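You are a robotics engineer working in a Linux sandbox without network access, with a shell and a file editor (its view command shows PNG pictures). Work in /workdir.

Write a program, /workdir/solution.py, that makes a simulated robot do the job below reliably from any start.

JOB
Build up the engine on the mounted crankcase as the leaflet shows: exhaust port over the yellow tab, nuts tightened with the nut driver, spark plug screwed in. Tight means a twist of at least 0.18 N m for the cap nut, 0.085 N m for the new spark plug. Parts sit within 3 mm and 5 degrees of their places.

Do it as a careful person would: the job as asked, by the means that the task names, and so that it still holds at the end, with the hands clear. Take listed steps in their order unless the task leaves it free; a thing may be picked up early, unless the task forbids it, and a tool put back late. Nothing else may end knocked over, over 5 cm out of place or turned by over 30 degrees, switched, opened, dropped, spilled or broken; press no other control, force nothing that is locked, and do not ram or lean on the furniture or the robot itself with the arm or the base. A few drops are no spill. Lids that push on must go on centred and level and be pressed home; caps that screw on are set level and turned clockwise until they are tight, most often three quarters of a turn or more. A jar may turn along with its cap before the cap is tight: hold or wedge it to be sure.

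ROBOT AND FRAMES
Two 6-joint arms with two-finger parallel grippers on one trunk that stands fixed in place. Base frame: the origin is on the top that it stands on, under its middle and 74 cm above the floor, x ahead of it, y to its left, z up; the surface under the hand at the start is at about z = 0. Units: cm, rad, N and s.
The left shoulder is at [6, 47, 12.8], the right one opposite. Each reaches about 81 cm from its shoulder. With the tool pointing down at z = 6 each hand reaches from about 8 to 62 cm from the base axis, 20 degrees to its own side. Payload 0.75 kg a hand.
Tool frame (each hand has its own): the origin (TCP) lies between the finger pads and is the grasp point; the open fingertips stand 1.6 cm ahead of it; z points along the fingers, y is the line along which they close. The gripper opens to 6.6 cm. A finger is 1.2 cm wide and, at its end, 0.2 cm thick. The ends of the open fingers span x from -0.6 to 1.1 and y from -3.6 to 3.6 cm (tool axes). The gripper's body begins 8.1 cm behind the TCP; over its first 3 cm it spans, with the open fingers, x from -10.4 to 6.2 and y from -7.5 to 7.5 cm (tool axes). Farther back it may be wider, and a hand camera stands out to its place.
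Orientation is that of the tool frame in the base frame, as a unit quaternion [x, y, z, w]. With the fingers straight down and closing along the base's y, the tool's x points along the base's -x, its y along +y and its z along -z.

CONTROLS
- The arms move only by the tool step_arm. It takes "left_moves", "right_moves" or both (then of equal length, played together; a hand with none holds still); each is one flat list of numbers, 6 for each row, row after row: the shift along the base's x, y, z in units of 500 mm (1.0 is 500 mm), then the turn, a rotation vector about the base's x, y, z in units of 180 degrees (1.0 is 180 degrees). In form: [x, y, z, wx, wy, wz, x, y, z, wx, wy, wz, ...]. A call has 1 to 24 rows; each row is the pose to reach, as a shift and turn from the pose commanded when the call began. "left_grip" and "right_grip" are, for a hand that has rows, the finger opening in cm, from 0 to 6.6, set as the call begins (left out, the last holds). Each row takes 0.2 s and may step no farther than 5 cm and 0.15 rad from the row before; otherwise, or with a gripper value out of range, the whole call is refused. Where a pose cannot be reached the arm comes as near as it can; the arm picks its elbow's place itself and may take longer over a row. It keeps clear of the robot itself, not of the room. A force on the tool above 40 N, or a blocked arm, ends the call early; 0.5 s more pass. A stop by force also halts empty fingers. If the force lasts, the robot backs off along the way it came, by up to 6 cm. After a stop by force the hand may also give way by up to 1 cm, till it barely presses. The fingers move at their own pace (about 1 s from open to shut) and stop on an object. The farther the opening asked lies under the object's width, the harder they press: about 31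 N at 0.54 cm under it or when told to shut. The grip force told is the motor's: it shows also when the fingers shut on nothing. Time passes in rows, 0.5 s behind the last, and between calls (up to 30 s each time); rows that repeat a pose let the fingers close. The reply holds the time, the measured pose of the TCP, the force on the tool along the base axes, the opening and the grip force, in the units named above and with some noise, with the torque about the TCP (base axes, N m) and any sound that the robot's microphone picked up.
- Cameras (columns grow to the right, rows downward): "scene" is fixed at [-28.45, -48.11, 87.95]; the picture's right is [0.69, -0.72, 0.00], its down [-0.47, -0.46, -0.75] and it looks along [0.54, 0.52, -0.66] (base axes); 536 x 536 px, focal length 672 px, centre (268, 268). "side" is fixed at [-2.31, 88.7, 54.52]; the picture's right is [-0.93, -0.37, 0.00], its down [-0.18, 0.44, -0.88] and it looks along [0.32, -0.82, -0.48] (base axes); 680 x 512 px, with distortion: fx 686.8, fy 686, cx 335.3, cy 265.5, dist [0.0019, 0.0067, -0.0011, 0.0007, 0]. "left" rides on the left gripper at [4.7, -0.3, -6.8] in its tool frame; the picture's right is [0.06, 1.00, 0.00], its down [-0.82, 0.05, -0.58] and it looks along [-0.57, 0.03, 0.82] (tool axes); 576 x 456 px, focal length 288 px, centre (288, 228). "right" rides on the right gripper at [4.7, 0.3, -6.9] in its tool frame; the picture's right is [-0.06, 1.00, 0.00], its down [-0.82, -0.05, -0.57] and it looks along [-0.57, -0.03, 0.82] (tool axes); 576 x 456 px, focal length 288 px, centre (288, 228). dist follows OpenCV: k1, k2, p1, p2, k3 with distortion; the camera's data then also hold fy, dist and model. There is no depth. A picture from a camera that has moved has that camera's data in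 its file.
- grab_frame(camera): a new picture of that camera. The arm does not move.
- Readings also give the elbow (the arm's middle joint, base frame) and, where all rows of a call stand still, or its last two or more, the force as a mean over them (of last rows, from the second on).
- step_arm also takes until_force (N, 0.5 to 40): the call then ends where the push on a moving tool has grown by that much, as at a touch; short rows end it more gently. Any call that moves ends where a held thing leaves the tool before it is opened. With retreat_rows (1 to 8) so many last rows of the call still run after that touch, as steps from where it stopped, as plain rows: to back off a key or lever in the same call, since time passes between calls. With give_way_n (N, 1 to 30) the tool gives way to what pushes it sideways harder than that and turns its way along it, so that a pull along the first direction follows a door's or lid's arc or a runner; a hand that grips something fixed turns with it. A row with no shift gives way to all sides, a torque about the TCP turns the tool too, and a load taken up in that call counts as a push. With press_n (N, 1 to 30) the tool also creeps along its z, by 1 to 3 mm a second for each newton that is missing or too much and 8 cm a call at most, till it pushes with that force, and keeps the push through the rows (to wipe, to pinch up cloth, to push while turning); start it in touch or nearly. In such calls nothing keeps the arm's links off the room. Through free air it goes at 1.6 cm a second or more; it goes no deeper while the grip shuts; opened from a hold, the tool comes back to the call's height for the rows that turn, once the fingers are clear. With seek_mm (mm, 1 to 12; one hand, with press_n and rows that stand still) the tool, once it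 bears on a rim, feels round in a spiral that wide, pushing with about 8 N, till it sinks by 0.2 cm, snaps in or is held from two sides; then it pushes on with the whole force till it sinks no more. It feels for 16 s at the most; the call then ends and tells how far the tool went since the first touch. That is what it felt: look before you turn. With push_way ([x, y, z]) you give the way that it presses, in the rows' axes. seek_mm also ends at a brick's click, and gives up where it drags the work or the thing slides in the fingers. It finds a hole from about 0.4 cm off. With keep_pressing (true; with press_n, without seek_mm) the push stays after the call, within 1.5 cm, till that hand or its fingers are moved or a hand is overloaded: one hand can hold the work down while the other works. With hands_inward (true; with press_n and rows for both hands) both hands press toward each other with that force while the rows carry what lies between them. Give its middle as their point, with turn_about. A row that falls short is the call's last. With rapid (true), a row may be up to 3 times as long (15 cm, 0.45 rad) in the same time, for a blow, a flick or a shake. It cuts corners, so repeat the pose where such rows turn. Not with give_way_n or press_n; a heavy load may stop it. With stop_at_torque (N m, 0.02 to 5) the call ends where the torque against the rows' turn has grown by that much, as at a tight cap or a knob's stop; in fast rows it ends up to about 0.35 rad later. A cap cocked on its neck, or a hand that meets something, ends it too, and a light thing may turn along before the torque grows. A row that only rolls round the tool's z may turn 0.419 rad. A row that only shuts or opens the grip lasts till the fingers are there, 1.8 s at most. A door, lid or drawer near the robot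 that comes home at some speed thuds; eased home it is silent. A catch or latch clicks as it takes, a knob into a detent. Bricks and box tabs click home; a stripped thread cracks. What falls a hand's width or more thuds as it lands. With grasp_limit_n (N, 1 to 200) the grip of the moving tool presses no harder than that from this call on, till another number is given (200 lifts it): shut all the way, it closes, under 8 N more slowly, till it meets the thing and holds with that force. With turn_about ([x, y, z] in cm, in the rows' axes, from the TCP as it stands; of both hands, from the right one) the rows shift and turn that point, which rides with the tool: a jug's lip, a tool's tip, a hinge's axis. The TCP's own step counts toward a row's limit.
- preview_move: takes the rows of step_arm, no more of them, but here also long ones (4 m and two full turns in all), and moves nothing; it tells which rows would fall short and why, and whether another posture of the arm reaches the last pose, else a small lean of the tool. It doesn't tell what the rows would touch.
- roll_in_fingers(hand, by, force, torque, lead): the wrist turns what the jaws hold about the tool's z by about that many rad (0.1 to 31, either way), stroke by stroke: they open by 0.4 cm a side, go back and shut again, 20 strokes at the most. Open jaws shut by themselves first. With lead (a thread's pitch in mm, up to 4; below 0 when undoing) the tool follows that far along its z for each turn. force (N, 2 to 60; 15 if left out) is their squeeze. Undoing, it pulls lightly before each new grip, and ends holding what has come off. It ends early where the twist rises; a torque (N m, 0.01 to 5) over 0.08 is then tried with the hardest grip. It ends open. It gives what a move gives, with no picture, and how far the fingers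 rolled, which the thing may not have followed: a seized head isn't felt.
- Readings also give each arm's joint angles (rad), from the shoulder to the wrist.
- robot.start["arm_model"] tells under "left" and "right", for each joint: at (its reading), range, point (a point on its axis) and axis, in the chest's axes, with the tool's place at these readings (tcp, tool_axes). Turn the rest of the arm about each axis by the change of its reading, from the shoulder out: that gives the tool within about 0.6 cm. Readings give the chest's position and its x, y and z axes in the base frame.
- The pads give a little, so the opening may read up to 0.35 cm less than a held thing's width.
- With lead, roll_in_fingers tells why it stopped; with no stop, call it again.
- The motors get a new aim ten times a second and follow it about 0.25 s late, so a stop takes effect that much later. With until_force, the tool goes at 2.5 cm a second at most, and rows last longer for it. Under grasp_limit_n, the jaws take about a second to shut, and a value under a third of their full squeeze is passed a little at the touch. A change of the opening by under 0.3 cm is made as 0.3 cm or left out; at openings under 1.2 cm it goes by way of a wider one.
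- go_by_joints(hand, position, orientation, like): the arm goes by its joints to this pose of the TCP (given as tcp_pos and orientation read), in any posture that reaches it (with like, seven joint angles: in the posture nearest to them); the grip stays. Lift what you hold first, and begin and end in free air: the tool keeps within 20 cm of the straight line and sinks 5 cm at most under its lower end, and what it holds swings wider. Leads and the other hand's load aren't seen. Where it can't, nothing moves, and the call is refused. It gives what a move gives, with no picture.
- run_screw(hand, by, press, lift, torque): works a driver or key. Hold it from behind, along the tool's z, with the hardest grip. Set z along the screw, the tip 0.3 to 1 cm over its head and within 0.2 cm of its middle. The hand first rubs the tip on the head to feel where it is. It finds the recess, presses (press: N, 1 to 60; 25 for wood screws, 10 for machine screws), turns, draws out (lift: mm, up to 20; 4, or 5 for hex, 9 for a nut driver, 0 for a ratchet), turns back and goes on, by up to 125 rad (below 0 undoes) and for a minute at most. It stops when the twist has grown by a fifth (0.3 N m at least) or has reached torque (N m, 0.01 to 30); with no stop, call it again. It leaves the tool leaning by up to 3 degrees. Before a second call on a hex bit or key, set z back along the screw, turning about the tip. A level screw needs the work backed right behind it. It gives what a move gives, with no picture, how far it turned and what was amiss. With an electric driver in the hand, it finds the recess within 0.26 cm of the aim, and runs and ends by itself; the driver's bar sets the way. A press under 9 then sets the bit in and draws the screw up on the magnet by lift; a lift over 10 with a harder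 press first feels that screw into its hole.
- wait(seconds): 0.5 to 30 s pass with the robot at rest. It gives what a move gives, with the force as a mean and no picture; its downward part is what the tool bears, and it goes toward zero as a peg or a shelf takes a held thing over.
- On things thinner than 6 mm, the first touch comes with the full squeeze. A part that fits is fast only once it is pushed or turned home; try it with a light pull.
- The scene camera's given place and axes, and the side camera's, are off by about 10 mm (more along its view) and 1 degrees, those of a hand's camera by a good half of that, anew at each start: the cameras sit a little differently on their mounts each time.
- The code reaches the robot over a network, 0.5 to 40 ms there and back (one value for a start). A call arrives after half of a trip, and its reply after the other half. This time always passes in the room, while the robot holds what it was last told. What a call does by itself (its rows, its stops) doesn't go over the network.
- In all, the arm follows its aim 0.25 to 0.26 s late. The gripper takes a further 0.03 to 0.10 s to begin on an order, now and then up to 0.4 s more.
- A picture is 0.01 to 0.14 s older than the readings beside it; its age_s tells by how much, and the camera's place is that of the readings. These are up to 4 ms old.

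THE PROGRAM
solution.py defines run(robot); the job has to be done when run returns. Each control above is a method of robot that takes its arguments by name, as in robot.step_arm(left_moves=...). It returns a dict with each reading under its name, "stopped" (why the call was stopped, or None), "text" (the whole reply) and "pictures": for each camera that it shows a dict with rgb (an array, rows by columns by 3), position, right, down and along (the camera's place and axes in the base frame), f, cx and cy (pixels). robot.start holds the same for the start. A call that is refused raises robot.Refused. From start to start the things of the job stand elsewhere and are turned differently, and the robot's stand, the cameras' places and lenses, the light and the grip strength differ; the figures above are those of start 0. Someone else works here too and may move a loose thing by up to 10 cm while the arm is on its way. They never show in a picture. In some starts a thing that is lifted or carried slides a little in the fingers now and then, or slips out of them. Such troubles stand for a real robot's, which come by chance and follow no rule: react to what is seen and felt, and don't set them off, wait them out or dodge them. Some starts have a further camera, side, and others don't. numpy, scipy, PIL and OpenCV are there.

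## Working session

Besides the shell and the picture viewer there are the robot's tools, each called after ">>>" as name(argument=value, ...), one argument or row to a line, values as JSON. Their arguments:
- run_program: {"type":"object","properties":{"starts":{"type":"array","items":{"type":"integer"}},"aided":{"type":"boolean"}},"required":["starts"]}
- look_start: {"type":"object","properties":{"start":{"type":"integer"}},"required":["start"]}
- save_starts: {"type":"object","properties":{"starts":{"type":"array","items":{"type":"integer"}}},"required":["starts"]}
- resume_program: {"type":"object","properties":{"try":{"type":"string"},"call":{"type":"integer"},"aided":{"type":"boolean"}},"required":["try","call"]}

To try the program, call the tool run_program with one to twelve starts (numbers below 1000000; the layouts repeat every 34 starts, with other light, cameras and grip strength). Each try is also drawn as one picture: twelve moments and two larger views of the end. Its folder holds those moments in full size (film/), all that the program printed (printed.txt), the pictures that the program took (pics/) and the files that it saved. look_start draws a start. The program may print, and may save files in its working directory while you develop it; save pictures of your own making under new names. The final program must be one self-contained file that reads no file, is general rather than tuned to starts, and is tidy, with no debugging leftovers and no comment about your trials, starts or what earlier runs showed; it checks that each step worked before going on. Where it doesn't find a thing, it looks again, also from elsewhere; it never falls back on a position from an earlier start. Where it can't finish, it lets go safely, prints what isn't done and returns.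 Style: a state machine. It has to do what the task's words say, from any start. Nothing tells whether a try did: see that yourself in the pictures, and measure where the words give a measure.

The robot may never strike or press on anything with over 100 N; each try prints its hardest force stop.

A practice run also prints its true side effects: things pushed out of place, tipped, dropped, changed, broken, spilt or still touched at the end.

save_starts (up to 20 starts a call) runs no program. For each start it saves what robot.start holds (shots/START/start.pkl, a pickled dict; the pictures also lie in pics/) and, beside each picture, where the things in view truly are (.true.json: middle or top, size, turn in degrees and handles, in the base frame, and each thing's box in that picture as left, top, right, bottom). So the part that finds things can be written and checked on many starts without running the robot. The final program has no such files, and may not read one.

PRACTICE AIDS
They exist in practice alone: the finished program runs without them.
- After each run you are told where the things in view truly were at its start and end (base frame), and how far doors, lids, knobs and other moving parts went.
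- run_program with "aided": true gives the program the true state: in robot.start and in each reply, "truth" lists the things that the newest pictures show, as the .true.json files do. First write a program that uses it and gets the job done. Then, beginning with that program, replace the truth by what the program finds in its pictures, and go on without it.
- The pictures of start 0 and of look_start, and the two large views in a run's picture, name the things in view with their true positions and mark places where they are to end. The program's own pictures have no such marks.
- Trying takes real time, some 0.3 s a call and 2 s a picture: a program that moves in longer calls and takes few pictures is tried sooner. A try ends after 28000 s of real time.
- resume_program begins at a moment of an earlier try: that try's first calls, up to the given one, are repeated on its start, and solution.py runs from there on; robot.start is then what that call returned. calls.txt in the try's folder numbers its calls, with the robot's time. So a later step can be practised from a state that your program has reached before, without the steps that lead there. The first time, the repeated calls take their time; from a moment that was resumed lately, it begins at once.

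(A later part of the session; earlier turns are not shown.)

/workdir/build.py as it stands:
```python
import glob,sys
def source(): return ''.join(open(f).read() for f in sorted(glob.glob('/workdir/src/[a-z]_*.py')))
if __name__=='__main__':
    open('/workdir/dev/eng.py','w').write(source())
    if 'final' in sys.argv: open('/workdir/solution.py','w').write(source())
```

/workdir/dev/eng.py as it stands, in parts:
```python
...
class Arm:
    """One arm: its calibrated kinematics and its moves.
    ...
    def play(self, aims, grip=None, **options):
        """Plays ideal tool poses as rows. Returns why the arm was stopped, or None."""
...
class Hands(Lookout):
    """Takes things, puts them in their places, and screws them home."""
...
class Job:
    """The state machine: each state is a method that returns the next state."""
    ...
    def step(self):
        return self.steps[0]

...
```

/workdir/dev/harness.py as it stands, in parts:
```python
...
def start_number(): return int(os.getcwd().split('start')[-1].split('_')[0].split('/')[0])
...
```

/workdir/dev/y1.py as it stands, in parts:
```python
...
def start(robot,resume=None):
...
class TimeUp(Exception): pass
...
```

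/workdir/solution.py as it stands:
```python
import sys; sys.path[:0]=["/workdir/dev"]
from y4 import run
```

```bash
cd /workdir; cat src/f_things* src/g_find* src/i_scene*
```

```text
# ----------------------------------------------------------------------------- the things of the job
# Each thing's frame has its origin in the middle of its underside and z along its axis.

PLATE_TOP, DECK, PISTON_TOP, STUD_TOP = 0.8, 9.8, 12.5, 17.6
GASKET, BARREL, HEAD_PLATE, HEAD, NUT, PLUG, PLUG_THREAD, DRIVER = 0.15, 5.4, 1.22, 2.62, 1.45, 5.68, 1.09, 13.8
REST_TOP, STAND_FLOOR, STAND_TOP = 1.5, 1.6, 4.0
BARREL_SEAT = DECK + GASKET
HEAD_SEAT = BARREL_SEAT + BARREL + GASKET
NUT_SEAT = HEAD_SEAT + HEAD_PLATE
STUDS = 2.15 * np.array([(-1, -1), (1, 1), (-1, 1), (1, -1)])
# Weights on the logarithms of red, green and blue that bring out a colour.
YELLOW, GREEN, BROWN, TEAL, BRIGHT = vec(1, 1, -2), vec(-1.5, 2, -0.5), vec(2, -1.2, -0.8), vec(-2, 1, 1), vec(0.3, 0.3, 0.3)

Box = collections.namedtuple("Box", "pose low high")
Grip = collections.namedtuple("Grip", "height depths widths slack squeeze play")
Grasp = collections.namedtuple("Grasp", "tool width cost")
# How far a thing may lie off in the fingers: along the pads, across them and upward, then turned about these.
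LOOSE_PLAY, SNUG_PLAY = vec(0.3, 0.1, 0.2, 0.02, 0.1, 0.03), vec(0.2, 0.03, 0.03, 0.005, 0.03, 0.01)


def box(half_x, half_y, bottom, top, centre=(0, 0)):
    return Box(Pose((*centre, 0)), (-half_x, -half_y, bottom), (half_x, half_y, top))


def flange(half, z, bore):
    return [square(half, half, z, 0.6), ring(bore, z)] + [ring(0.435, z, centre=stud) for stud in STUDS]


def lying(radius, roll=0.0):
    """The resting pose of a thing on its side."""
    return Pose(radius * Z, turn(np.pi / 2 * X) @ turn(roll * Z))


def upside_down(height):
    return Pose(height * Z, turn(np.pi * X))


class Thing:
    """Something on the table, and where it is.

    shape is its outline and boxes its bulk; the first box has a flat top if it is a support. turns is how often the
    outline repeats round the axis, rests are the ways it can lie, and tints are (point, colour) marks that tell it
    from its like or tell its sides apart.
    """

    def __init__(self, name, shape, boxes, turns=1, rests=(Pose(),), tints=(), grip=None):
        self.name, self.shape, self.boxes, self.turns = name, shape, boxes, turns
        self.rests, self.tints, self.grip = rests, tints, grip
        self.pose = None
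        self.points = np.concatenate([pose(box_points(low, high)) for pose, low, high in boxes])
        self.centre = (self.points.min(0) + self.points.max(0)) / 2 * Z
        self.radius = norm(self.points - self.centre).max()
        self.small = bool(self.radius < 3.5)

    def bulk(self):
        return [] if self.pose is None else [Box(self.pose @ pose, low, high) for pose, low, high in self.boxes]

    def opening(self, grasp):
        return min(OPEN, grasp.width + self.grip.slack)

    def grasps(self):
        """Tool poses in the thing's frame. The fingers close across its axis, or on a small thing's ends.

        A tall thing must not lean toward the camera, or it would hide its own tip.
        """
        height, depths, widths = self.grip[:3]
        count = self.turns * len(widths)
        for k, depth in itertools.product(range(count), depths):
            yaw, width, shallow = k * 2 * np.pi / count, widths[k % len(widths)], 2.7 * (depths[0] - depth)
            cost = shallow + 10 * (width - widths[0]) ** 2
            for pitch in range(-165, 1 if self.centre[2] > 5 else 181, 15):
                yield Grasp(hand_at(height * Z, yaw, pitch * DEG) @ Pose(depth * Z), width, cost)
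            if self.centre[2] < 1 and self.small:
                for lean in (-np.pi / 2, np.pi / 2):
                    yield Grasp(hand_at(self.centre, yaw, 0, lean) @ Pose(depth * Z), 2 * self.centre[2], 1 + shallow)


def make_crankcase():
    """Its yellow tab is on the -x side."""
    body = [box(3.5, 2.4, 0, 8.2), box(4, 1.8, 2.2, 8.2), box(3, 3, 6, DECK), box(0.8, 1.5, 7.9, 9.1, (-3.8, 0)),
            box(1.6, 1.8, 2.8, 8, (0, -4.2)), box(2.6, 0.7, 3.5, 7.3, (0, -5.3)), box(0.9, 8.1, 4.5, 6.3),
            box(4.1, 1.7, 2.9, 7.9, (0, 4.6)), box(3.1, 1.7, 1.3, 9.5, (0, 4.6))]
    shape = Shape([rod for stud in STUDS for rod in turned((0.345, DECK), (0.335, STUD_TOP), centre=stud)],
                  [square(3, 3, DECK, 0.6), ring(2.0, PISTON_TOP), square(5.75, 7, PLATE_TOP)],
                  [block(pose(low) + 0.2, pose(high) - 0.2) for pose, low, high in body]
                  + turned((1.95, DECK), (1.95, PISTON_TOP)), 0.28)
    boxes = [box(5.75, 7, 0, PLATE_TOP), *body, box(2, 2, DECK, PISTON_TOP), *(box(0.35, 0.35, DECK, STUD_TOP, at) for at in STUDS),
             *(box(0.55, 0.55, 0, 1.25, at) for at in itertools.product((-4.8, 4.8), (-6, 6)))]
    return Thing("crankcase", shape, boxes, 2, tints=[((-4.1, y, 9.05), YELLOW / 2) for y in (-1, 1)])


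def make_board(name, half_x, half_y, top, marks=()):
    shape = Shape([block((-half_x, -half_y, 0), (half_x, half_y, top))], marks, gap=0.35)
    return Thing(name, shape, [box(half_x, half_y, 0, top)], 4 if half_x == half_y else 2, tints=[((0, half_y - 0.6, top), BROWN)])


def make_leaflet():
    """A card that rises from the -y edge of its foot and leans back toward +y."""
    slope = Pose((0, -9.65, 0), turn(-33 * DEG * X))
    return Thing("leaflet", Shape(marks=[square(21, 9.65, 0.15)], gap=0.6), [Box(slope, (-21, 0, 0), (21, 11, 32))], 2,
                 tints=[((x, y, 0), sign * BRIGHT / 2) for x in (-19, 0, 19) for y, sign in ((-9, 1), (-11, -1))])


def make_gasket(name, bore, colour):
    tints = [((x, y, GASKET), colour / 4) for x, y in 2.55 * np.array([(1, 0), (0, 1), (-1, 0), (0, -1)])]
    return Thing(name, Shape(marks=flange(2.95, GASKET, bore), gap=0.2), [box(2.95, 2.95, 0, GASKET)], 4, tints=tints,
                 grip=Grip(GASKET / 2, (0.52, 0.25, 0.03, -0.1), (5.9,), 0.7, 14, LOOSE_PLAY))


def make_barrel():
    """Its exhaust port is on the -x side."""
    shape = Shape(marks=flange(3.0, BARREL, 2.04), mute=[block((-2.85, -2.85, 0), (2.85, 2.85, BARREL))], gap=0.2)
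    return Thing("barrel", shape, [box(3, 3, 0, BARREL), box(0.6, 1.4, 0.5, 3, (-3.6, 0))], 4,
                 tints=[((-3.75, y, 2.6), BROWN / 2) for y in (-0.6, 0.6)], grip=Grip(4.1, (0.8,), (6.0,), 0.6, 200, LOOSE_PLAY))


def make_head():
    fins = []
    for k, y in itertools.product(range(4), (-0.72, 0, 0.72)):
        low, high = block((1.0, y - 0.07, HEAD_PLATE - 0.1), (2.95, y + 0.07, HEAD - 0.05))
        high[high[:, 0] > 2, 2] -= 0.35
        fins.append([upright((0, 0, 0), k * np.pi / 2)(rim) for rim in (low, high)])
    shape = Shape([(square(3, 3, 0, 0.62), square(3, 3, HEAD_PLATE, 0.62))] + turned((1.3, HEAD_PLATE - 0.1), (1.3, HEAD)),
                  [ring(0.74, HEAD)] + flange(3, HEAD_PLATE, 1)[2:], fins, 0.2)
    boxes = [box(3, 3, 0, HEAD_PLATE), box(3, 0.8, 0, HEAD - 0.1), box(0.8, 3, 0, HEAD - 0.1), box(0.95, 0.95, 0, HEAD)]
    return Thing("head", shape, boxes, 4, grip=Grip(1.1, (0.5,), (6.0,), 0.6, 200, LOOSE_PLAY))


def make_nut(number):
    shape = Shape(turned((0.645, 0), (0.645, 1.15), corners=6) + turned((0.53, 1.15), (0.4, 1.42)), [ring(0.38, 0, 6)], gap=0.08)
    return Thing("cap nut %d" % number, shape, [box(0.7, 0.65, 0, NUT)], 6, (Pose(), lying(0.65), upside_down(NUT)),
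                 grip=Grip(0.7, (0.3, 0.15, 0.0), (1.3, 1.5), 0.9, 200, SNUG_PLAY))


def make_plug():
    shape = Shape(turned((0.65, 0), (0.65, PLUG_THREAD)) + turned((0.93, PLUG_THREAD), (0.93, 1.3))
                  + turned((0.95, 1.3), (0.95, 2.38), corners=6) + turned((0.64, 2.38), (0.55, 4.9))
                  + turned((0.27, 4.9), (0.27, PLUG)), gap=0.12)
    return Thing("spark plug", shape, [box(0.65, 0.65, 0, PLUG), box(1, 0.95, PLUG_THREAD, 2.38)], 6, (lying(0.95),),
                 [((0, 0, 3.5), BRIGHT), ((0, 0, 0.6), -BRIGHT)], Grip(1.9, (0.45, 0.25), (1.9, 2.2), 1.4, 200, SNUG_PLAY * 2))


def make_driver():
    shape = Shape(turned((0.95, 0), (0.95, 2.4), (0.39, 2.85), (0.39, 6))
                  + turned((0.7, 6), (1.29, 6.7), (1.29, 13.3), (1.04, DRIVER), corners=6), gap=0.2)
    return Thing("nut driver", shape, [box(0.9, 0.9, 0, 6), box(1.4, 1.3, 6, DRIVER)], 6, (lying(1.29), Pose()),
                 [((0, 0, z), TEAL / 2) for z in (8, 12)], Grip(8.0, (1.0,), (2.58, 2.98), 2.2, 200, LOOSE_PLAY))


# ----------------------------------------------------------------------------- finding things

TABLE = vec(-8, -62), vec(72, 56)


class Chart:
    """A part of the table from above, as the views show it at a height."""

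    def __init__(self, views, low, high, cell):
        self.views, self.low, self.cell, self.known = views, np.array(low, float), cell, {}
        self.size = tuple(int(n) for n in (high - self.low) / cell)

    def around(self, point, radius):
        return Chart(self.views, point[:2] - radius, point[:2] + radius, self.cell)

    def place(self, column, row):
        return self.low + self.cell * vec(column, row)

    def covers(self, point):
        return bool(np.all(point[:2] > self.low) and np.all(point[:2] < self.place(*self.size)))

    def warp(self, view, image, z):
        plane = np.array([[self.cell, 0, self.low[0]], [0, self.cell, self.low[1]], [0, 0, z]]) - np.outer(view.camera.p, Z)
        return cv2.warpPerspective(image, LENS @ view.camera.R.T @ plane, self.size, flags=cv2.WARP_INVERSE_MAP | cv2.INTER_LINEAR)

    def edges(self, z):
        """The edges on which the views agree, each as the cosine and sine of twice its normal's angle."""
        if z not in self.known:
            total, weights = np.zeros((2, *self.size[::-1]), np.float32), 0.25
            for view in self.views:
                weight = self.warp(view, view.weight(), z)
                if weight.any():
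                    image = self.warp(view, np.sqrt(view.rgb, dtype=np.float32), z)
                    gx, gy = cv2.Sobel(image, -1, 1, 0), cv2.Sobel(image, -1, 0, 1)
                    xx, yy, xy = (cv2.transform(a * b, np.ones((1, 3))) for a, b in ((gx, gx), (gy, gy), (gx, gy)))
                    total += np.array([xx - yy, 2 * xy]) * (weight / (xx + yy + 30))
                    weights = weights + weight
            self.known[z] = total / weights
        return self.known[z]

    def search(self, shape, rest, period, count=6):
        """The poses that best explain the edges, for a shape that rests as given but is shifted and turned."""
        points, tangents = shape.outline(rest.local(300 * Z))
        level = abs(tangents @ rest.R[2]) < 0.35
        points, tangents = rest(points[level]), tangents[level] @ rest.R.T
        radius = norm(points[:, :2]).max()
        coarse = max(1, int(radius ** 0.7 / 11 / self.cell + 0.5))
        cell, half = self.cell * coarse, int(radius / self.cell / coarse) + 2
        levels = np.round(points[:, 2] / cell / 3) * cell * 3
        layers = [(levels == z, [cv2.blur(layer, (coarse + 1 | 1,) * 2)[::coarse, ::coarse] for layer in self.edges(round(z, 2))])
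                  for z in np.unique(levels) if (levels == z).mean() > 0.04]
        yaws = np.linspace(0, period, int(period * radius / cell / 1.8) + 2)[:-1]
        best, best_yaw = -1, 0
        for yaw in yaws:
            spots = np.round((points @ turn(yaw * Z).T)[:, 1::-1] / cell).astype(int) + half
            angles, score = 2 * (np.arctan2(tangents[:, 1], tangents[:, 0]) + yaw), 0
            for chosen, layer in layers:
                for image, part in zip(layer, (-np.cos(angles), -np.sin(angles))):
                    kernel = np.zeros((2 * half + 1,) * 2, np.float32)
                    np.add.at(kernel, tuple(spots[chosen].T), part[chosen] / len(points))
                    score = score + cv2.filter2D(image, -1, kernel, borderType=cv2.BORDER_CONSTANT)
            best, best_yaw = np.maximum(best, score), np.where(score > best, yaw, best_yaw)
        return [(best[row, column], upright(np.r_[self.place(column * coarse, row * coarse), 0], best_yaw[row, column]) @ rest)
                for row, column in peaks(best, 0.4 * radius / cell, count)]


def smooth(image, sigma):
    return cv2.GaussianBlur(image, (0, 0), sigma)


def peaks(score, apart, count):
    """Rows and columns of the highest local maxima."""
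    rows, columns = np.nonzero((score == ndimage.maximum_filter(score, 2 * int(apart) + 3)) & (score > 0))
    order = np.argsort(-score[rows, columns])[:count]
    return list(zip(rows[order], columns[order]))


# ----------------------------------------------------------------------------- where everything is


class Scene:
    """The things on the table, and how to find them in views."""

    def __init__(self):
        self.crankcase, self.leaflet = make_crankcase(), make_leaflet()
        self.rest, self.board = make_board("gasket rest", 8.5, 4, 0.6), make_board("peg board", 8.5, 5, 1.6)
        self.stand = make_board("driver stand", 3.6, 3.6, STAND_TOP, [ring(1.09, STAND_TOP)])
        self.gaskets = [make_gasket("base gasket", 2.14, GREEN), make_gasket("head gasket", 2.04, BROWN)]
        self.barrel, self.head, self.plug, self.driver = make_barrel(), make_head(), make_plug(), make_driver()
        self.nuts = [make_nut(k + 1) for k in range(4)]
        self.supports = [self.crankcase, self.board, self.rest, self.stand]
        self.things = [*self.supports, self.leaflet, *self.gaskets, self.barrel, self.head, self.driver, self.plug, *self.nuts]
        self.dismissed = []

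    def bulk(self, *ignored):
        return ROBOT_BOXES + [item for thing in self.things if thing not in ignored for item in thing.bulk()]

    def level(self, thing, point):
        """How high the thing's underside is if its middle is at a point."""
        for support in self.supports:
            if support.pose is not None and thing not in self.supports:
                _, low, high = support.boxes[0]
                if np.all(abs(support.pose.local(np.r_[point[:2], 0])[:2]) < high[:2]):
                    held = {(self.rest, gasket): REST_TOP for gasket in self.gaskets} | {(self.stand, self.driver): STAND_FLOOR}
                    return held.get((support, thing), high[2])
        return 0.0

    def tint(self, thing, pose, views):
        """How well the colours in the views bear out a pose."""
        total = 0.0
        for point, colour in thing.tints:
            seen = [view.colours(pose([point]))[0] @ colour for view in views if view.shows(view.project(pose(point)))
                    and (thing is not self.barrel or not thing.shape.hides(np.array([point]), pose.local(view.camera.p))[0])]
            total += np.median(seen) if seen else np.nan
        return float(np.clip(np.nan_to_num(total), -1, 1))

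    def locate(self, thing, chart, count=3, heights=(0,)):
        """The best fit of a thing anywhere on a chart, at some heights over the top that it would lie on."""
        grid = [chart.place(column, row) for column in range(0, chart.size[0], 10) for row in range(0, chart.size[1], 10)]
        reach = max(2 * chart.cell, thing.radius / 25) * FOCAL / min(view.camera.p[2] for view in chart.views)
        best = (-np.inf, None)
        for rest, level, height in itertools.product(thing.rests, {self.level(thing, point) for point in grid}, heights):
            rest = (Pose(-rest(thing.centre) * (1, 1, 0)) @ rest).raised(level + height)
            period = 2 * np.pi / (thing.turns if abs(rest.R[2, 2]) > 0.9 else 1)
            for _, guess in chart.search(thing.shape, rest, period, count):
                if abs(self.level(thing, guess(thing.centre)) - level) > 0.1:
                    continue
                fit = fit_outline(chart.views, thing.shape, guess, vec(0.3, 0.3, 0.05, 0.003, 0.003, 0.05), (reach + 1, reach / 2 + 2, 2))
                for k in range(round(2 * np.pi / period)):
                    pose = fit.pose @ upright((0, 0, 0), k * period)
                    score = fit.trust + 0.4 * self.tint(thing, pose, chart.views)
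                    best = max(best, (score, Fit(pose, fit.share, fit.count)), key=lambda item: item[0])
        trace("located", thing.name, best[0], best[1] and best[1].share)
        return best[1]

    def leaning(self, thing, views):
        """The pose of a thing that may have come to rest on something, higher than thought and aslant."""
        middle = Pose(thing.pose(thing.shape.samples[:, 0].mean(0)))
        leans = [0 * X] + [size * DEG * turn(k * 2 * np.pi / count * Z) @ X for size, count in ((5, 6), (11, 8)) for k in range(count)]
        fit = max((fit_outline(views, thing.shape, middle.moved(0 * X, lean) @ middle.inv() @ thing.pose, vec(1, 1, 1, 0.2, 0.2, 0.2),
                               (14, 10, 7, 4, 2.5, 2)) for lean in leans), key=lambda fit: fit.merit)
        flat = upright(np.r_[fit.pose.p[:2], self.level(thing, fit.pose.p)], fit.pose.yaw)
        trace("leaning", fit.share, fit.pose(thing.centre), fit.pose.tilt / DEG)
        if fit.share < 0.42:
            return thing.pose
        return flat if thing is not self.driver and norm(fit.pose.p - flat.p) < 0.22 else fit.pose

    def oddness(self, view, ignored):
        """How much each pixel stands out from the bare top that it should show, and where that can be told."""
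        labels = np.ones((ROWS, COLUMNS), np.uint8)
        for k, support in enumerate(self.supports):
            for pose, low, high in support.bulk()[:1]:
                view.paint(labels, pose(box_points(low, high, 6)), 0)
                view.paint(labels, pose(square(*high)), k + 2)
        tops = [support.boxes[0][1] for support in self.supports]
        for pose, low, high in self.bulk(*ignored):
            if not any(low is top for top in tops):
                view.paint(labels, pose(box_points(low, high, 6)), 0)
        image = np.log(view.rgb + np.float32(12))
        odd, usable = np.zeros((2, ROWS, COLUMNS), np.float32)
        for label in np.unique(labels[labels > 0]):
            region = cv2.erode((labels == label) * view.free, np.ones((5, 5))).astype(np.float32)
            plain = region * (table_mask(view.rgb) if label == 1 else 1)
            fair = plain
            for _ in range(3):
                difference = image - smooth(image * plain[..., None], 14) / (smooth(plain, 14)[..., None] + 1e-4)
                light = difference.mean(-1)
                here = np.minimum(np.hypot(norm(difference - light[..., None]) / 0.16, np.maximum(light, 0) / 0.5), 1)
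                plain = fair * (1.05 - here)
            odd, usable = odd + region * here, usable + region
        return odd, usable * view.weight()

    def leads(self, chart, sought, size):
        """Places on the chart where something small lies that is not accounted for, the likeliest first."""
        maps = [self.oddness(view, sought) for view in chart.views]
        found = []
        for level in (0.0, PLATE_TOP, self.board.boxes[0].high[2]):
            odd = sum(chart.warp(view, value * weight, level + 1.15) for view, (value, weight) in zip(chart.views, maps))
            seen = sum(chart.warp(view, weight, level + 1.15) for view, (_, weight) in zip(chart.views, maps))
            middle, around = (smooth(odd, sigma / chart.cell) / (smooth(seen, sigma / chart.cell) + 0.15) for sigma in (size, 2.5))
            score = middle - around
            found += [(score[row, column], np.r_[chart.place(column, row), level]) for row, column in peaks(score, 0.7 / chart.cell, 40)
                      if self.level(sought[0], chart.place(column, row)) == level]
        places = []
        for score, place in sorted(found, key=lambda item: -item[0]):
            if score > 0.2 and all(norm((place - other)[:2]) > 1.2 for other in places + self.dismissed):
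                places.append(place)
                trace("lead", score, place)
        return places

    def follow_supports(self, chart):
        """Notes if a loose support that was on the chart has been moved."""
        for support in self.supports[1:]:
            fit = self.locate(support, chart) if chart.covers(support.pose.p) else None
            if fit and fit.share > 0.6 and fit.count > 25 and norm(fit.pose.p - support.pose.p) > 0.7:
                trace("moved", support.name, fit.pose.p - support.pose.p, fit.share, fit.count)
                support.pose = fit.pose

    def candidates(self, thing, chart):
        """Poses on a chart at which a lost thing may be, the likeliest first."""
        self.follow_supports(chart)
        if thing.small:
            centred = Pose(-thing.centre) if thing is self.plug else Pose()
            return [upright(place) @ centred for place in self.leads(chart, [thing], 0.7 if thing is self.plug else 0.28)[:5]]
        fit = self.locate(thing, chart, heights=(0,) if thing is self.driver else (0, -0.8, 0.9, 1.8, 2.7, 4, 5.4))
        return [fit.pose] if fit else []

    def find_all(self, views):
        """Finds the things on the table. The small ones are placed only roughly."""
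        chart = Chart(views, *TABLE, 0.14)
        for thing in [*self.supports, self.leaflet, *self.gaskets, self.barrel, self.head, self.driver]:
            home = self.rest if thing in self.gaskets else self.stand if thing is self.driver else None
            fit = self.locate(thing, chart.around(home.pose.p, home.radius + 2) if home else chart)
            if fit is None or fit.share < (0.15 if thing is self.driver else 0.3):
                raise Trouble("the %s is not to be seen" % thing.name)
            thing.pose = fit.pose
        if self.leaflet.pose.local(0 * Z)[1] > 0:
            self.leaflet.pose = self.leaflet.pose @ upright(0 * Z, np.pi)
        fits = [self.locate(self.plug, chart.around(place, 5)) for place in self.leads(chart, [self.plug], 0.7)[:2]]
        self.plug.pose = max(filter(None, fits), key=lambda fit: fit.share, default=Fit(None, 0, 0)).pose
        for nut, place in zip(self.nuts, self.leads(chart, self.nuts, 0.28)):
            nut.pose = upright(place)

    def rim(self, thing, pose):
        """The height of the studs, the nut or the stand that a thing is on or in."""
        for base, radius, rim in ((self.crankcase, 3.6, STUD_TOP + NUT * (thing is self.driver)), (self.stand, 1.5, STAND_TOP)):
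            if norm(base.pose.local(pose.p)[:2]) < radius:
                return rim
        return 0.0

    def lift_for(self, thing, pose):
        """How far a thing has to be lifted straight up from a pose to be free."""
        return max(self.level(thing, pose(thing.centre)) + HOVER, self.rim(thing, pose) + 1.2) - pose(thing.points)[:, 2].min()

    def rise_over(self, thing, tool):
        """How far a hand at a thing has to rise for its fingertips to be level with the top of it and its place."""
        return max(thing.pose(thing.points)[:, 2].max(), self.rim(thing, thing.pose)) - tool(finger_points(0))[:, 2].min()


def unevenness(pose, views, z, outward, radius):
    """How much the middle of one end of a cap nut differs from its rim, in the views that face that end."""
    middle, rim = pose(np.r_[ring(0.1, z, 6), ring(0.24, z, 12)]), pose(ring(radius, z, 12))
    return max((abs(view.colours(middle) - np.median(view.colours(rim), 0)).mean() for view in views
                if outward * unit(view.camera.p - pose(z * Z)) @ pose.R[:, 2] > 0.35), default=0.0)


def right_way_round(nut, views):
    """A cap nut's pose, kept or turned end over end. The outline and the hole tell; in doubt it stands upright."""
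    def score(fit):
        hole, dome = unevenness(fit.pose, views, 0.02, -1, 0.5), unevenness(fit.pose, views, NUT - 0.03, 1, 0.33)
        trace("end", fit.merit, hole, dome)
        return 2 * np.log(fit.merit + 1) + 3 * max(hole - 0.5, 0) - 2 * max(dome - 0.3, 0) + 0.6 * fit.pose.R[2, 2]

    along, spread = nut.pose.R[:, 2] * (1, 1, 0), vec(0.15, 0.15, 0.05, 0.01, 0.01, 0.1)
    fits = [max((fit_outline(views, nut.shape, pose.moved(shift * along), spread, (5, 3, 2)) for shift in (-0.3, 0, 0.3)),
                key=lambda fit: fit.merit) for pose in (nut.pose, nut.pose @ Pose(NUT * Z, turn(np.pi * Y)))]
    return max(fits, key=score).pose
```

```bash
cd /workdir; cat src/h_plan* src/j_plan*; cat dev/y4.py; cat dev/fake.py
```

```text
# ----------------------------------------------------------------------------- keeping clear

HAND_BODY = np.concatenate([box_points((-2.6, -7.5, -10.2), (2.6, 7.5, -8.1)), box_points((3, -1.2, -9), (6.3, 1.2, -6.9)),
                            box_points((-10.4, -2.5, -14), (-3.5, 2.5, -10.3), 2.6),
                            box_points((-3.5, -3.3, -22), (3.5, 3.3, -10), 4)])
FINGER_SECTIONS = [(0, 0.85, 0.11), (0.5, 0.95, 0.35), (1.1, 1.06, 0.62), (2, 1.24, 1.05), (3, 1.45, 1.5),
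                   (4.2, 2.0, 2.1), (5.6, 2.6, 3.0), (7.5, 1.8, 3.0)]
FORCED = 30.0  # the cost of a pose that is possible, but leaves no margin
JOINT_LEVERS = vec(50, 50, 38, 20, 20, 12)
ROBOT_BOXES = [(Pose(), (-5, -5, 0), (5, 5, 4.8)), (Pose(), (-4, -3.6, 0), (3.6, 3.6, 11)),
               (Pose((0, 0, 8), turn(-0.38 * Y)), (-2.4, -2.2, 0), (2.4, 2.2, 70))] \
    + [box for y in (-47, 47) for box in ((Pose((6, y, 0)), (-10.5, -10.5, 0), (10.5, 10.5, 1.5)),
                                          (Pose((6, y, 0)), (-6.5, -6.5, 0), (6.5, 6.5, 16)))]


def finger_points(width):
    return np.array([(x, side * (width / 2 + y), TIP_Z - back) for back, top, thick in FINGER_SECTIONS
                     for x in np.linspace(-0.16 - 0.36 * min(back, 6), top, 3) for y in (0.1 * back, thick) for side in (-1, 1)])


class Room:
    """The obstacles at one moment, as boxes."""

    def __init__(self, boxes):
        self.R = np.array([pose.R for pose, _, _ in boxes])
        self.centre = np.array([pose(np.add(low, high) / 2) for pose, low, high in boxes])
        self.half = np.array([np.subtract(high, low) / 2 for _, low, high in boxes])

    def distance(self, points):
        """From each point to the nearest box, or to the zone that the robot keeps clear round an arm's foot; below zero inside."""
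        beyond = abs((points - self.centre[:, None]) @ self.R) - self.half[:, None]
        to_foot = norm(np.c_[points[:, 0] - 6, abs(points[:, 1]) - 47, np.maximum(points[:, 2] - 4, 0)]) - 12.3
        return np.minimum((norm(np.maximum(beyond, 0)) + np.minimum(beyond.max(-1), 0)).min(0), to_foot)

    def gaps(self, arm, tool, width):
        """How clear the fingers are, and how clear the hand's body and the forearm."""
        elbow, wrist, _ = arm.links(arm.joints_for(tool))
        body = tool(HAND_BODY)
        return (self.distance(tool(finger_points(width))).min(),
                min(self.distance(body).min(), body[:, 2].min(), self.distance(np.linspace(wrist, elbow, 8)[:6]).min() - 4))

    def clearance(self, arm, tool, width, load=None):
        points = tool(finger_points(width) if load is None else np.r_[finger_points(width), load])
        return min(self.gaps(arm, tool, width)[1], self.distance(points).min(), points[:, 2].min())


def strain(arm, tool):
    """Zero in an easy posture, growing toward the joints' limits, and infinite beyond their leeway."""
    spare = arm.to_spare(tool)
    if np.any(spare < -LEEWAY):
        return np.inf
    return float((np.maximum(1 - spare / 0.35, 0) ** 2 + np.maximum(1 - spare / 0.12, 0)).sum() + FORCED * (spare.min() < 0))


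def over(arm, tool, height):
    """The pose above that of an empty hand, pitched as far as the arm needs to get there."""
    best = (-np.inf, None)
    for pitch, way in itertools.product(range(0, 49, 4), (-1, 1)):
        pose = tool.raised(height) @ pivot(way * pitch * DEG)
        best = max(best, (arm.to_spare(pose).min(), pose), key=lambda item: item[0])
        if best[0] > 0.1 or height == 0:
            break
    return best[1]


def shaft(arm, tool, start, end, gap=0.55):
    """The poses of an empty hand on its way from one height above a pose to another."""
    return [over(arm, tool, height) for height in np.linspace(start, end, 2 + int(abs(end - start) / gap))[1:]]


def arm_boxes(arm):
    """An arm as an obstacle for the other one."""
    elbow, wrist, _ = arm.links(arm.q)
    boxes = [(arm.tool, (-3, -7.5, -10.5), (6.5, 7.5, -6.5)), (arm.tool, (-10.5, -3.5, -23), (3.5, 3.5, -10)),
             (arm.tool, (-2.5, -5.5, -7), (2.5, 5.5, TIP_Z))]
    for start, end in ((arm.shoulder, elbow), (elbow, wrist)):
        boxes.append((Pose(start, axes_along(end - start)), (-4.5, -4.5, -4), (4.5, 4.5, norm(end - start) + 3)))
    return boxes


def route(arm, room, goal, width, load, margin):
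    """Joint angles to pass through on a clear way to the goal, or None: a lazily checked road map with random stops."""
    ends, chance = [arm.tool, goal], np.random.default_rng(round(10 * margin))
    tight = [min(margin, 0.8 * room.clearance(arm, end, width, load) - 0.05) for end in ends]

    def clear(q):
        tool = arm.tool_at(q)
        need = min([margin] + [gap + 0.2 * norm(end.to(tool) * (1, 1, 1, 8, 8, 8)) for gap, end in zip(tight, ends)])
        return room.clearance(arm, tool, width, load) >= need

    def passable(a, b):
        count = 2 + int(abs(b - a) @ JOINT_LEVERS / 2.5)
        return all(clear(a + (b - a) * k / count) for k in chance.permutation(np.arange(1, count)))

    nodes, known = [arm.q, arm.joints_for(goal)], {}
    fresh = [arm.joints_for(end.moved(far * way)) for end in ends for way in (Z, -end.R[:, 2]) for far in (3, 6, 10, 15, 21)]
    for _ in range(4):
        nodes += [q for q in fresh if np.all(q > JOINT_LOW) and np.all(q < JOINT_HIGH) and clear(q)]
        lengths = norm((np.array(nodes)[:, None] - nodes) * JOINT_LEVERS) + 6
        for _ in range(150):
            for pair, good in known.items():
                if not good:
                    lengths[pair] = lengths[pair[::-1]] = 0
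            before = csgraph.dijkstra(lengths, indices=1, return_predecessors=True)[1]
            if before[0] < 0:
                break
            way = [0]
            while way[-1] != 1:
                way.append(before[way[-1]])
            for pair in zip(way, way[1:]):
                if pair not in known:
                    known[pair] = passable(nodes[pair[0]], nodes[pair[1]])
                if not known[pair]:
                    break
            else:
                return [nodes[k] for k in way[1:]]
        fresh = [nodes[0] + chance.uniform(-0.2, 1.2, 6) * (nodes[1] - nodes[0])
                 + chance.normal((0, -0.25, -0.1, 0, 0, 0), (0.2, 0.25, 0.3, 0.3, 0.3, 0.3)) for _ in range(25)]
    return None


# ----------------------------------------------------------------------------- choosing a hand and a grasp

Plan = collections.namedtuple("Plan", "cost arm grasp seat")
HOVER, LEAST_LIFT = 2.0, 1.0


class Place:
    """Where a thing is to go: poses on a base, which it enters from above over a depth, some with a twist.

    entry is the method of the hands that gets the thing in.
    """

    def __init__(self, base, poses, depth=0.0, entry=None, twist=0.0):
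        self.base, self.poses, self.depth, self.entry, self.twist = base, poses, depth, entry, twist

    def seats(self):
        return [(self.base.pose if self.base else Pose()) @ pose for pose in self.poses]


def seats_round(point, count):
    return [upright(point, k * 2 * np.pi / count) for k in range(count)]


class Planner:
    """Weighs the ways to take a thing and to put it down among the other things. tried are hand poses used before."""

    def __init__(self, scene, arms, thing, tried):
        self.arms, self.thing, self.tried, self.known = arms, thing, tried, {}
        self.things, self.room = Room(scene.bulk(thing)), Room(scene.bulk(thing) + [box(200, 200, -9, 0)])

    def effort(self, arm, poses, width, touch=0.0):
        """How awkward some poses of the hand are; infinite if it can't take one of them."""
        cost = max(strain(arm, pose) for pose in poses)
        if cost < np.inf and np.all(abs(np.diff([arm.joints_for(pose) for pose in poses], axis=0)) < 1.2):
            fingers, body = np.min([self.room.gaps(arm, pose, width) for pose in poses], 0)
            spare = min(fingers + touch - 0.02, (body - 0.5) / 2)
            if spare > -0.2:
                return cost + max(0, 1 - fingers / 0.35) + 2 * max(0, 1 - body / 2.5) + FORCED * (spare < 0)
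        return np.inf

    def way_out(self, arm, tool, pose):
        """Poses of the empty hand on its way up from the thing."""
        rise = max(pose(self.thing.points)[:, 2].max() - tool(TIP)[2], 0)
        return [over(arm, tool, height) for height in (1, rise / 2 + 1, rise + HOVER)]

    def taking(self, arm, grasp, pose, lift):
        tool = pose @ grasp.tool
        if tool.R[2, 2] > -0.45 or not arm.reaches(tool):
            return np.inf
        poses = [tool.raised(lift), tool] + self.way_out(arm, tool, pose)
        repeats = sum(norm(change[:3]) < 1.5 and norm(change[3:]) < 20 * DEG for change in map(tool.to, self.tried))
        return grasp.cost + 3 * (1 + tool.R[2, 2]) + 1.5 * repeats + self.effort(arm, poses, self.thing.opening(grasp))

    def putting(self, arm, grasp, place, seat):
        """The cost of setting the thing on a seat with a grasp."""
        tool = seat @ grasp.tool
        if tool.R[2, 2] > -0.1 or abs(tool.R[2, 1]) > 0.3:
            return np.inf
        key = (arm.side, *np.round(np.r_[tool.p, tool.R.ravel()], 2))
            poses = [tool.raised(place.depth + HOVER), tool.raised(place.depth), tool]
            poses += [about(seat.p, -share * place.twist) @ tool for share in (0.5, 1) if place.twist]
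            self.known[key] = np.inf
            if all(arm.reaches(pose, -LEEWAY) for pose in poses):
                effort = self.effort(arm, poses + self.way_out(arm, poses[-1], seat), self.thing.opening(grasp), touch=0.15)
                blind = max(0, -tool.R[2, 0] - 0.2)
                self.known[key] = effort + 2 * (1 + tool.R[2, 2]) + 2 * blind

    def best_seat(self, arm, grasp, place):
        return min(((self.putting(arm, grasp, place, seat), seat) for seat in place.seats()), key=lambda item: item[0])

    def transfer(self, pose, place, lift, good=0.0):
        """The best plan for one hand to take the thing from a pose to a place, or None."""
        options = [(grasp.cost + 3 * (1 + (pose.R @ grasp.tool.R)[2, 2]), grasp) for grasp in self.thing.grasps()]
        best = Plan(FORCED, None, None, None)
        for (least, grasp), arm in itertools.product(sorted(options, key=lambda item: item[0]), self.arms):
            if max(least, good) < best.cost and any((seat.R @ grasp.tool.R)[2, 2] < -0.1 for seat in place.seats()):
                cost = self.taking(arm, grasp, pose, lift)
                if cost < best.cost:
                    more, seat = self.best_seat(arm, grasp, place)
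                    best = min(best, Plan(cost + more, arm, grasp, seat), key=lambda plan: plan.cost)
        return best if best.arm else None

    def free_places(self, near, rests):
        """Clear places on the table, for each of the ways to rest, with a seat for each heading."""
        spots = np.array([(x, y, 0.0) for x in range(12, 48, 3) for y in range(-36, 37, 3)])
        spots = spots[(self.things.distance(spots) > self.thing.radius + 4.5) & (norm(spots - near * (1, 1, 0)) > 3)]
        for spot in sorted(spots, key=lambda spot: norm(spot - near) + abs(spot[1]) / 2)[:21:10]:
            for rest in rests:
                centred = Pose(-rest(self.thing.centre) * (1, 1, 0)) @ rest
                yield [seat @ centred for seat in seats_round(spot, 8)]

    def stop_at(self, seats):
        """A place on the table with these seats, and with those that look the same."""
        return Place(None, [seat @ spin for seat in seats for spin in seats_round(0 * Z, self.thing.turns)])

    def relay(self, pose, place, lift):
        """A plan that takes the thing to a spot on the table, if possible one from which it can go on to the place."""
        first = None
        for seats in self.free_places(pose.p, self.thing.rests):
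            plan = self.transfer(pose, self.stop_at(seats), lift, 3.0)
            first = first or plan
            if plan:
                onward = [(plan.cost, seat) for seat in seats for plan in [self.transfer(seat, place, HOVER, 3.0)] if plan]
                for _, seat in sorted(onward, key=lambda item: item[0]):
                    plan = self.transfer(pose, self.stop_at([seat]), lift)
                    if plan:
                        return plan
        return first

    def strokes(self, pose):
        """The hand and the grasp that turn the thing farthest where it stands: (arm, first tool pose, angle, grasp)."""
        height, depths, widths = self.thing.grip[:3]
        best = (-np.inf,)
        for arm, pitch in itertools.product(self.arms, (0, -15, -30, -45, -60)):
            grasp = Grasp(hand_at(height * Z, 0, pitch * DEG) @ Pose(depths[0] * Z), widths[0], 0)
            run, last = [], None
            for yaw in np.arange(720, 0, -10) * DEG:
                tool = upright(pose.p, yaw) @ grasp.tool
                q = arm.joints_for(tool)
                if not arm.reaches(tool, 0.07) or self.effort(arm, [tool], self.thing.opening(grasp)) >= FORCED:
                    run = []
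                    continue
                run, last = (run if run and abs(q - last).max() < 0.6 else []) + [tool], q
                merit = (len(run) - 1) * 10 + pitch
                if merit > best[0]:
                    best = (merit, arm, run[0], (len(run) - 1) * 10 * DEG, grasp)
        return best[1:]
"""experiment: a gasket off the bare table"""
from y1 import *
def run(robot):
    E,job,rob,state=start(robot,'/workdir/runs/020_start24/snap_2.pkl'); rob.n=157; H=job.hands; sc=job.scene; g=sc.gaskets[1]; H.tried=[]
    for a in H.arms: a.take_readings(robot.start); a.anchor()
    g.pose=E.upright(E.vec(43.2,18.1,0))
    try:
        H.search(g); job.take(); 
        for touch,squeeze,pitch,depth in((.25,14,0,.03),(.1,14,0,.03),(.25,14,15,-.1),(.45,14,0,.03),(.25,25,0,.03),(.25,14,-15,-.1),(0,14,0,.03)):
            if H.still_holds():
                spot=E.vec(30,20,0); P=H.planner(g); place=P.stop_at(E.seats_round(spot,8)); H.put(place)
            elif H.around: H.let_go()
            if not H.inspect(g,True): H.search(g)
            E.TOUCH=touch; g.grip=g.grip._replace(squeeze=squeeze); arm=H.arms[0]; P=H.planner(g)
            G=[E.Grasp(E.hand_at(.075*E.Z,k*np.pi/2,pitch*E.DEG)@E.Pose(depth*E.Z),5.9,0) for k in range(4)]
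            gr=min(G,key=lambda x:P.taking(arm,x,g.pose,2)); rob.trace('XTRY',touch,squeeze,pitch,P.taking(arm,gr,g.pose,2))
            try:
                H.take(g,arm,gr); arm.lift(arm.tool.raised(4),2); H.check_hold(); rob.trace('XOK')
            except E.Trouble as t:
                rob.trace('XFAIL',t); arm.anchor(); H.hold=None
    except Exception: rob.trace(traceback.format_exc())
"""kinematic mock of the robot, to shake out the code paths"""
from v3 import *
import os
class Refused(Exception): pass
class Fake:
    Refused=Refused
    def __init__(s,arms):
        s.A={a.side:a for a in arms}; s.t=0; s.n=0; s.w={'left':6.6,'right':6.6}; s.job=None; s.strokes=0; s.M=0
        s.aim={k:Pose((30,47*(1 if k=='left' else -1),32),pointing_down(0)) for k in s.A}; s.q={k:a.ideal_joints(s.aim[k]) for k,a in s.A.items()}; s.start=s.reply(); s.start['pictures']={k:s.pic(k) for k in s.A}; s.low=99
    def pic(s,k):
        c=s.A[k].ideal_pose(s.q[k])@s.A[k].mount
        return dict(rgb=np.zeros((456,576,3),np.uint8),position=c.p,right=c.R[:,0],down=c.R[:,1],along=c.R[:,2])
    def reply(s,stop=None):
        o=dict(stopped=stop,text='',time=s.t)
        for k,a in s.A.items():
            q=s.q[k]; o.update({k+'_joint angles':np.insert(q,2,0),k+'_tcp_pos':a.ideal_pose(q).p,k+'_width':s.w[k],k+'_moment':[0,0,s.M],k+'_wrist_force':[0,0,0]})
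        return o
    def goto(s,k,aim):
        a=s.A[k]; want=a.ideal_joints(aim); lo,hi=a.lag_band(s.q[k]); s.q[k]=np.clip(s.q[k],want-hi,want-lo); s.aim[k]=aim
        if np.any(want<JOINT_LOW-.12) or np.any(want>JOINT_HIGH+.12) or norm(a.ideal_pose(want).p-aim.p)>.05: print('   out of reach',k,want,s.job.steps and s.job.step.words)
    def grab_frame(s,camera): s.t+=.3; return dict(pictures={camera:s.pic(camera)})
    def go_by_joints(s,hand,position,orientation,like): s.goto(hand,Pose(position,Rotation.from_quat(orientation).as_matrix())); s.t+=1; return s.reply()
    def step_arm(s,**a):
        k='left' if 'left_moves' in a else 'right'; rows=np.reshape(a[k+'_moves'],(-1,6))*vec(50,50,50,np.pi,np.pi,np.pi); base=last=s.aim[k]; m=3 if a.get('rapid') else 1; s.n+=1
        assert 1<=len(rows)<=24
        if k+'_grip' in a: s.w[k]=a[k+'_grip'] or s.want-.05; s.M=0 if a[k+'_grip'] else s.M
        if a.get('grasp_limit_n')==200 and a.get(k+'_grip')==0: s.M=.5
        for i,r in enumerate(rows):
            p=base.moved(r[:3],r[3:]); d=last.to(p); last=p; s.t+=.2
            if norm(d[:3])>5*m or norm(d[3:])>.15*m: raise Refused('row too long')
            if norm(s.A[k].ideal_joints(p)-s.A[k].ideal_joints(s.aim[k]))>.7: print('   jump',s.job.steps and s.job.step.words,s.A[k].ideal_joints(p),s.A[k].ideal_joints(s.aim[k]))
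            s.goto(k,p)
            if 'stop_at_torque' in a and i>3 and s.turn(d[5]): return s.reply('torque')
        s.t+=.5; return s.reply()
    def turn(s,a):
        s.strokes-=a
        if s.strokes>36: s.strokes=0; return True
def go(run,verbose=False):
    sc,arms=build_scene(run)
    for a in arms: a.friction=FRICTION_LAG.copy(); a.bias=np.zeros(3)
    rob=Fake(arms); job=rob.job=Job(rob); H=job.hands
    for a,b in zip(H.arms,arms): a.calibration=b.calibration; a.mount=b.mount
    for a,b in zip(job.scene.things,sc.things): a.pose=b.pose
    H.engine_error={'left':Pose(),'right':Pose()}
    op=Thing.opening
    def opening(s,g): rob.want=g.width; return op(s,g)
    Thing.opening=opening
    tk=Hands.take
    def take(s,th,arm,g): rob.want=g.width; return tk(s,th,arm,g)
    saved=(E.fit_outline,Scene.locate,Scene.tint,E.right_way_round,Hands.resists_pull)
    E.fit_outline=lambda v,s,p,*a:Fit(p,.8,100); Scene.locate=lambda s,th,c,n=3:Fit(th.pose,.8,100); Scene.tint=lambda *a:1; E.right_way_round=lambda n,v:n.pose; Hands.resists_pull=lambda s:True
    L=[]; E.trace=(lambda *a:print('%.0f'%rob.t,*a)) if verbose else (lambda *a:L.append(a))
    E.print=lambda *a:print('  ',*a) if not a[0].startswith('Done') else None
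    if os.environ.get('X'): __import__(os.environ['X']).install(E,job)
    t0=time.time(); job.run(job.find); print(run,'sim %.0f calls %d cpu %.0f'%(rob.t,rob.n,time.time()-t0),flush=True)
    E.fit_outline,Scene.locate,Scene.tint,E.right_way_round,Hands.resists_pull=saved; Thing.opening=op
if __name__=='__main__':
    for run in RUNS[int(sys.argv[1]):int(sys.argv[2])]: go(run,len(sys.argv)>3)
```

```bash
cd /workdir; python3 build.py; cat > dev/y5.py <<'EOF'
"""recovery test: each kind of thing is let fall once on its first carry"""
from y1 import *
def run(robot):
    E,job,rob,state=start(robot); H=job.hands; rng=np.random.default_rng(start_number()+5)
    S=job.steps; job.steps=S[:6]+[S[8]]+S[12:]
    E.TRIES=6; dropped=set(); st={'arm':False}
    carry=E.Hands.carry; play=E.Arm.play
    def c(s,place):
        st['arm']=s.hold.thing.name not in dropped
        try: return carry(s,place)
        finally: st['arm']=False
    def p(s,aims,grip=None,**o):
        if st['arm'] and H.hold and H.hold.arm is s and len(aims)>2:
            st['arm']=False; dropped.add(H.hold.thing.name)
            k=int(rng.integers(1,min(7,len(aims)))); play(s,aims[:k],grip,**o)
            w=H.hold.where; rob.trace('XDROP',H.hold.thing.name,'row',k,'of',len(aims),w.p,w.tilt/E.DEG)
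            play(s,[s.aim]*3,min(6.6,s.width+0.8)); play(s,[s.aim],0)
            return 'the held thing left the tool'
        return play(s,aims,grip,**o)
    E.Hands.carry=c; E.Arm.play=p
    def give_up(s):
        rob.trace('XGIVEUP',s.steps and s.step.words)
        if not s.steps: return s.finish
        s.left_out.append(s.steps.pop(0)); s.failures=0; s.tight=False; H.tried=[]
        return s.find if s.steps else s.finish
    E.Job.give_up=give_up
    tr=E.trace
    def trace(*a):
        tr(*a)
        if a[0]=='==' and time.time()-rob.t0>60*85: raise TimeUp()
    E.trace=trace
    try: job.run(getattr(job,state))
    except TimeUp: rob.trace('TIME UP')
    except Exception: rob.trace(traceback.format_exc()); raise
EOF
echo 'import sys; sys.path[:0]=["/workdir/dev"]
from y5 import run' > solution.py
cd dev; (timeout 500 python3 fake.py 0 2 v > /tmp/f0.txt 2>&1 &) ; timeout 500 python3 fake.py 2 4 2>&1 | tail; grep -E "plan|sim |Trouble|Error" /tmp/f0.txt | head -50
```

```text
   The engine is built.
016_start8 sim 923 calls 410 cpu 54
   The engine is built.
016_start11 sim 911 calls 403 cpu 46
3 plan left 1.9401273029632131 5.9 0.7290000000000001 tilts 14.95020564453371 14.772312776183412 True
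43 plan right 0.18377835603714002 6.0 0.0 tilts 14.92425657439635 15.230378854058243 True
82 plan left 0.4989479182240086 5.9 0.0 tilts 14.955054198066192 14.772312776183412 True
114 plan left 0.2635145286558415 6.0 0.0 tilts 14.9704932508995 14.772312776183412 True
146 plan right 2.076414693280921 1.5 0.3999999999999998 tilts 15.002000111846588 15.021277463264331 True
184 plan right 1.1133317537173464 1.3 0.0 tilts 0.011542188331124907 0.30623624548678374 True
219 plan right 1.1102393283016334 1.3 0.0 tilts 15.032180022309342 14.941440360408777 True
260 plan right 3.5537368051246383 1.3 0.405 tilts 45.004832854620744 44.93928399424798 True
298 plan right 0.31202911233637615 2.58 0.0 tilts 14.87389101673531 14.999999999999995 True
413 plan right 0.47980202291584145 2.58 0.0 tilts 14.999999999999995 15.000000000000018 True
589 plan right 0.7408341120779169 2.58 0.0 tilts 14.999999999999995 15.000000000000043 True
703 plan right 0.5992231353659095 2.58 0.0 tilts 14.999999999999995 14.999999999999995 True
815 plan right 0.47998712715772685 2.58 0.0 tilts 14.999999999999995 14.788283888321468 True
859 plan left 2.6195075941721147 2.2 0.9000000000000017 tilts 29.987426135965315 59.99999999999999 True
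016_start2 sim 989 calls 430 cpu 57
3 plan left 1.736275439823579 5.9 0.0 tilts 0.03922691197480493 0.28441023436804014 True
39 plan left 0.0002738822841041515 6.0 0.0 tilts 0.12333539931535932 0.28441023436804014 True
74 plan left 0.17742897249809408 5.9 0.0 tilts 0.07126588317855198 0.28441023436804014 True
105 plan left 2.4730385838944713e-05 6.0 0.0 tilts 0.014048780553352716 0.28441023436804014 True
150 plan right 0.8424668451726218 1.3 0.0 tilts 0.008677638588331274 0.28441023436804014 True
191 plan left 1.6558504143004353 1.3 0.0 tilts 15.0291845515587 15.274125574790798 True
```

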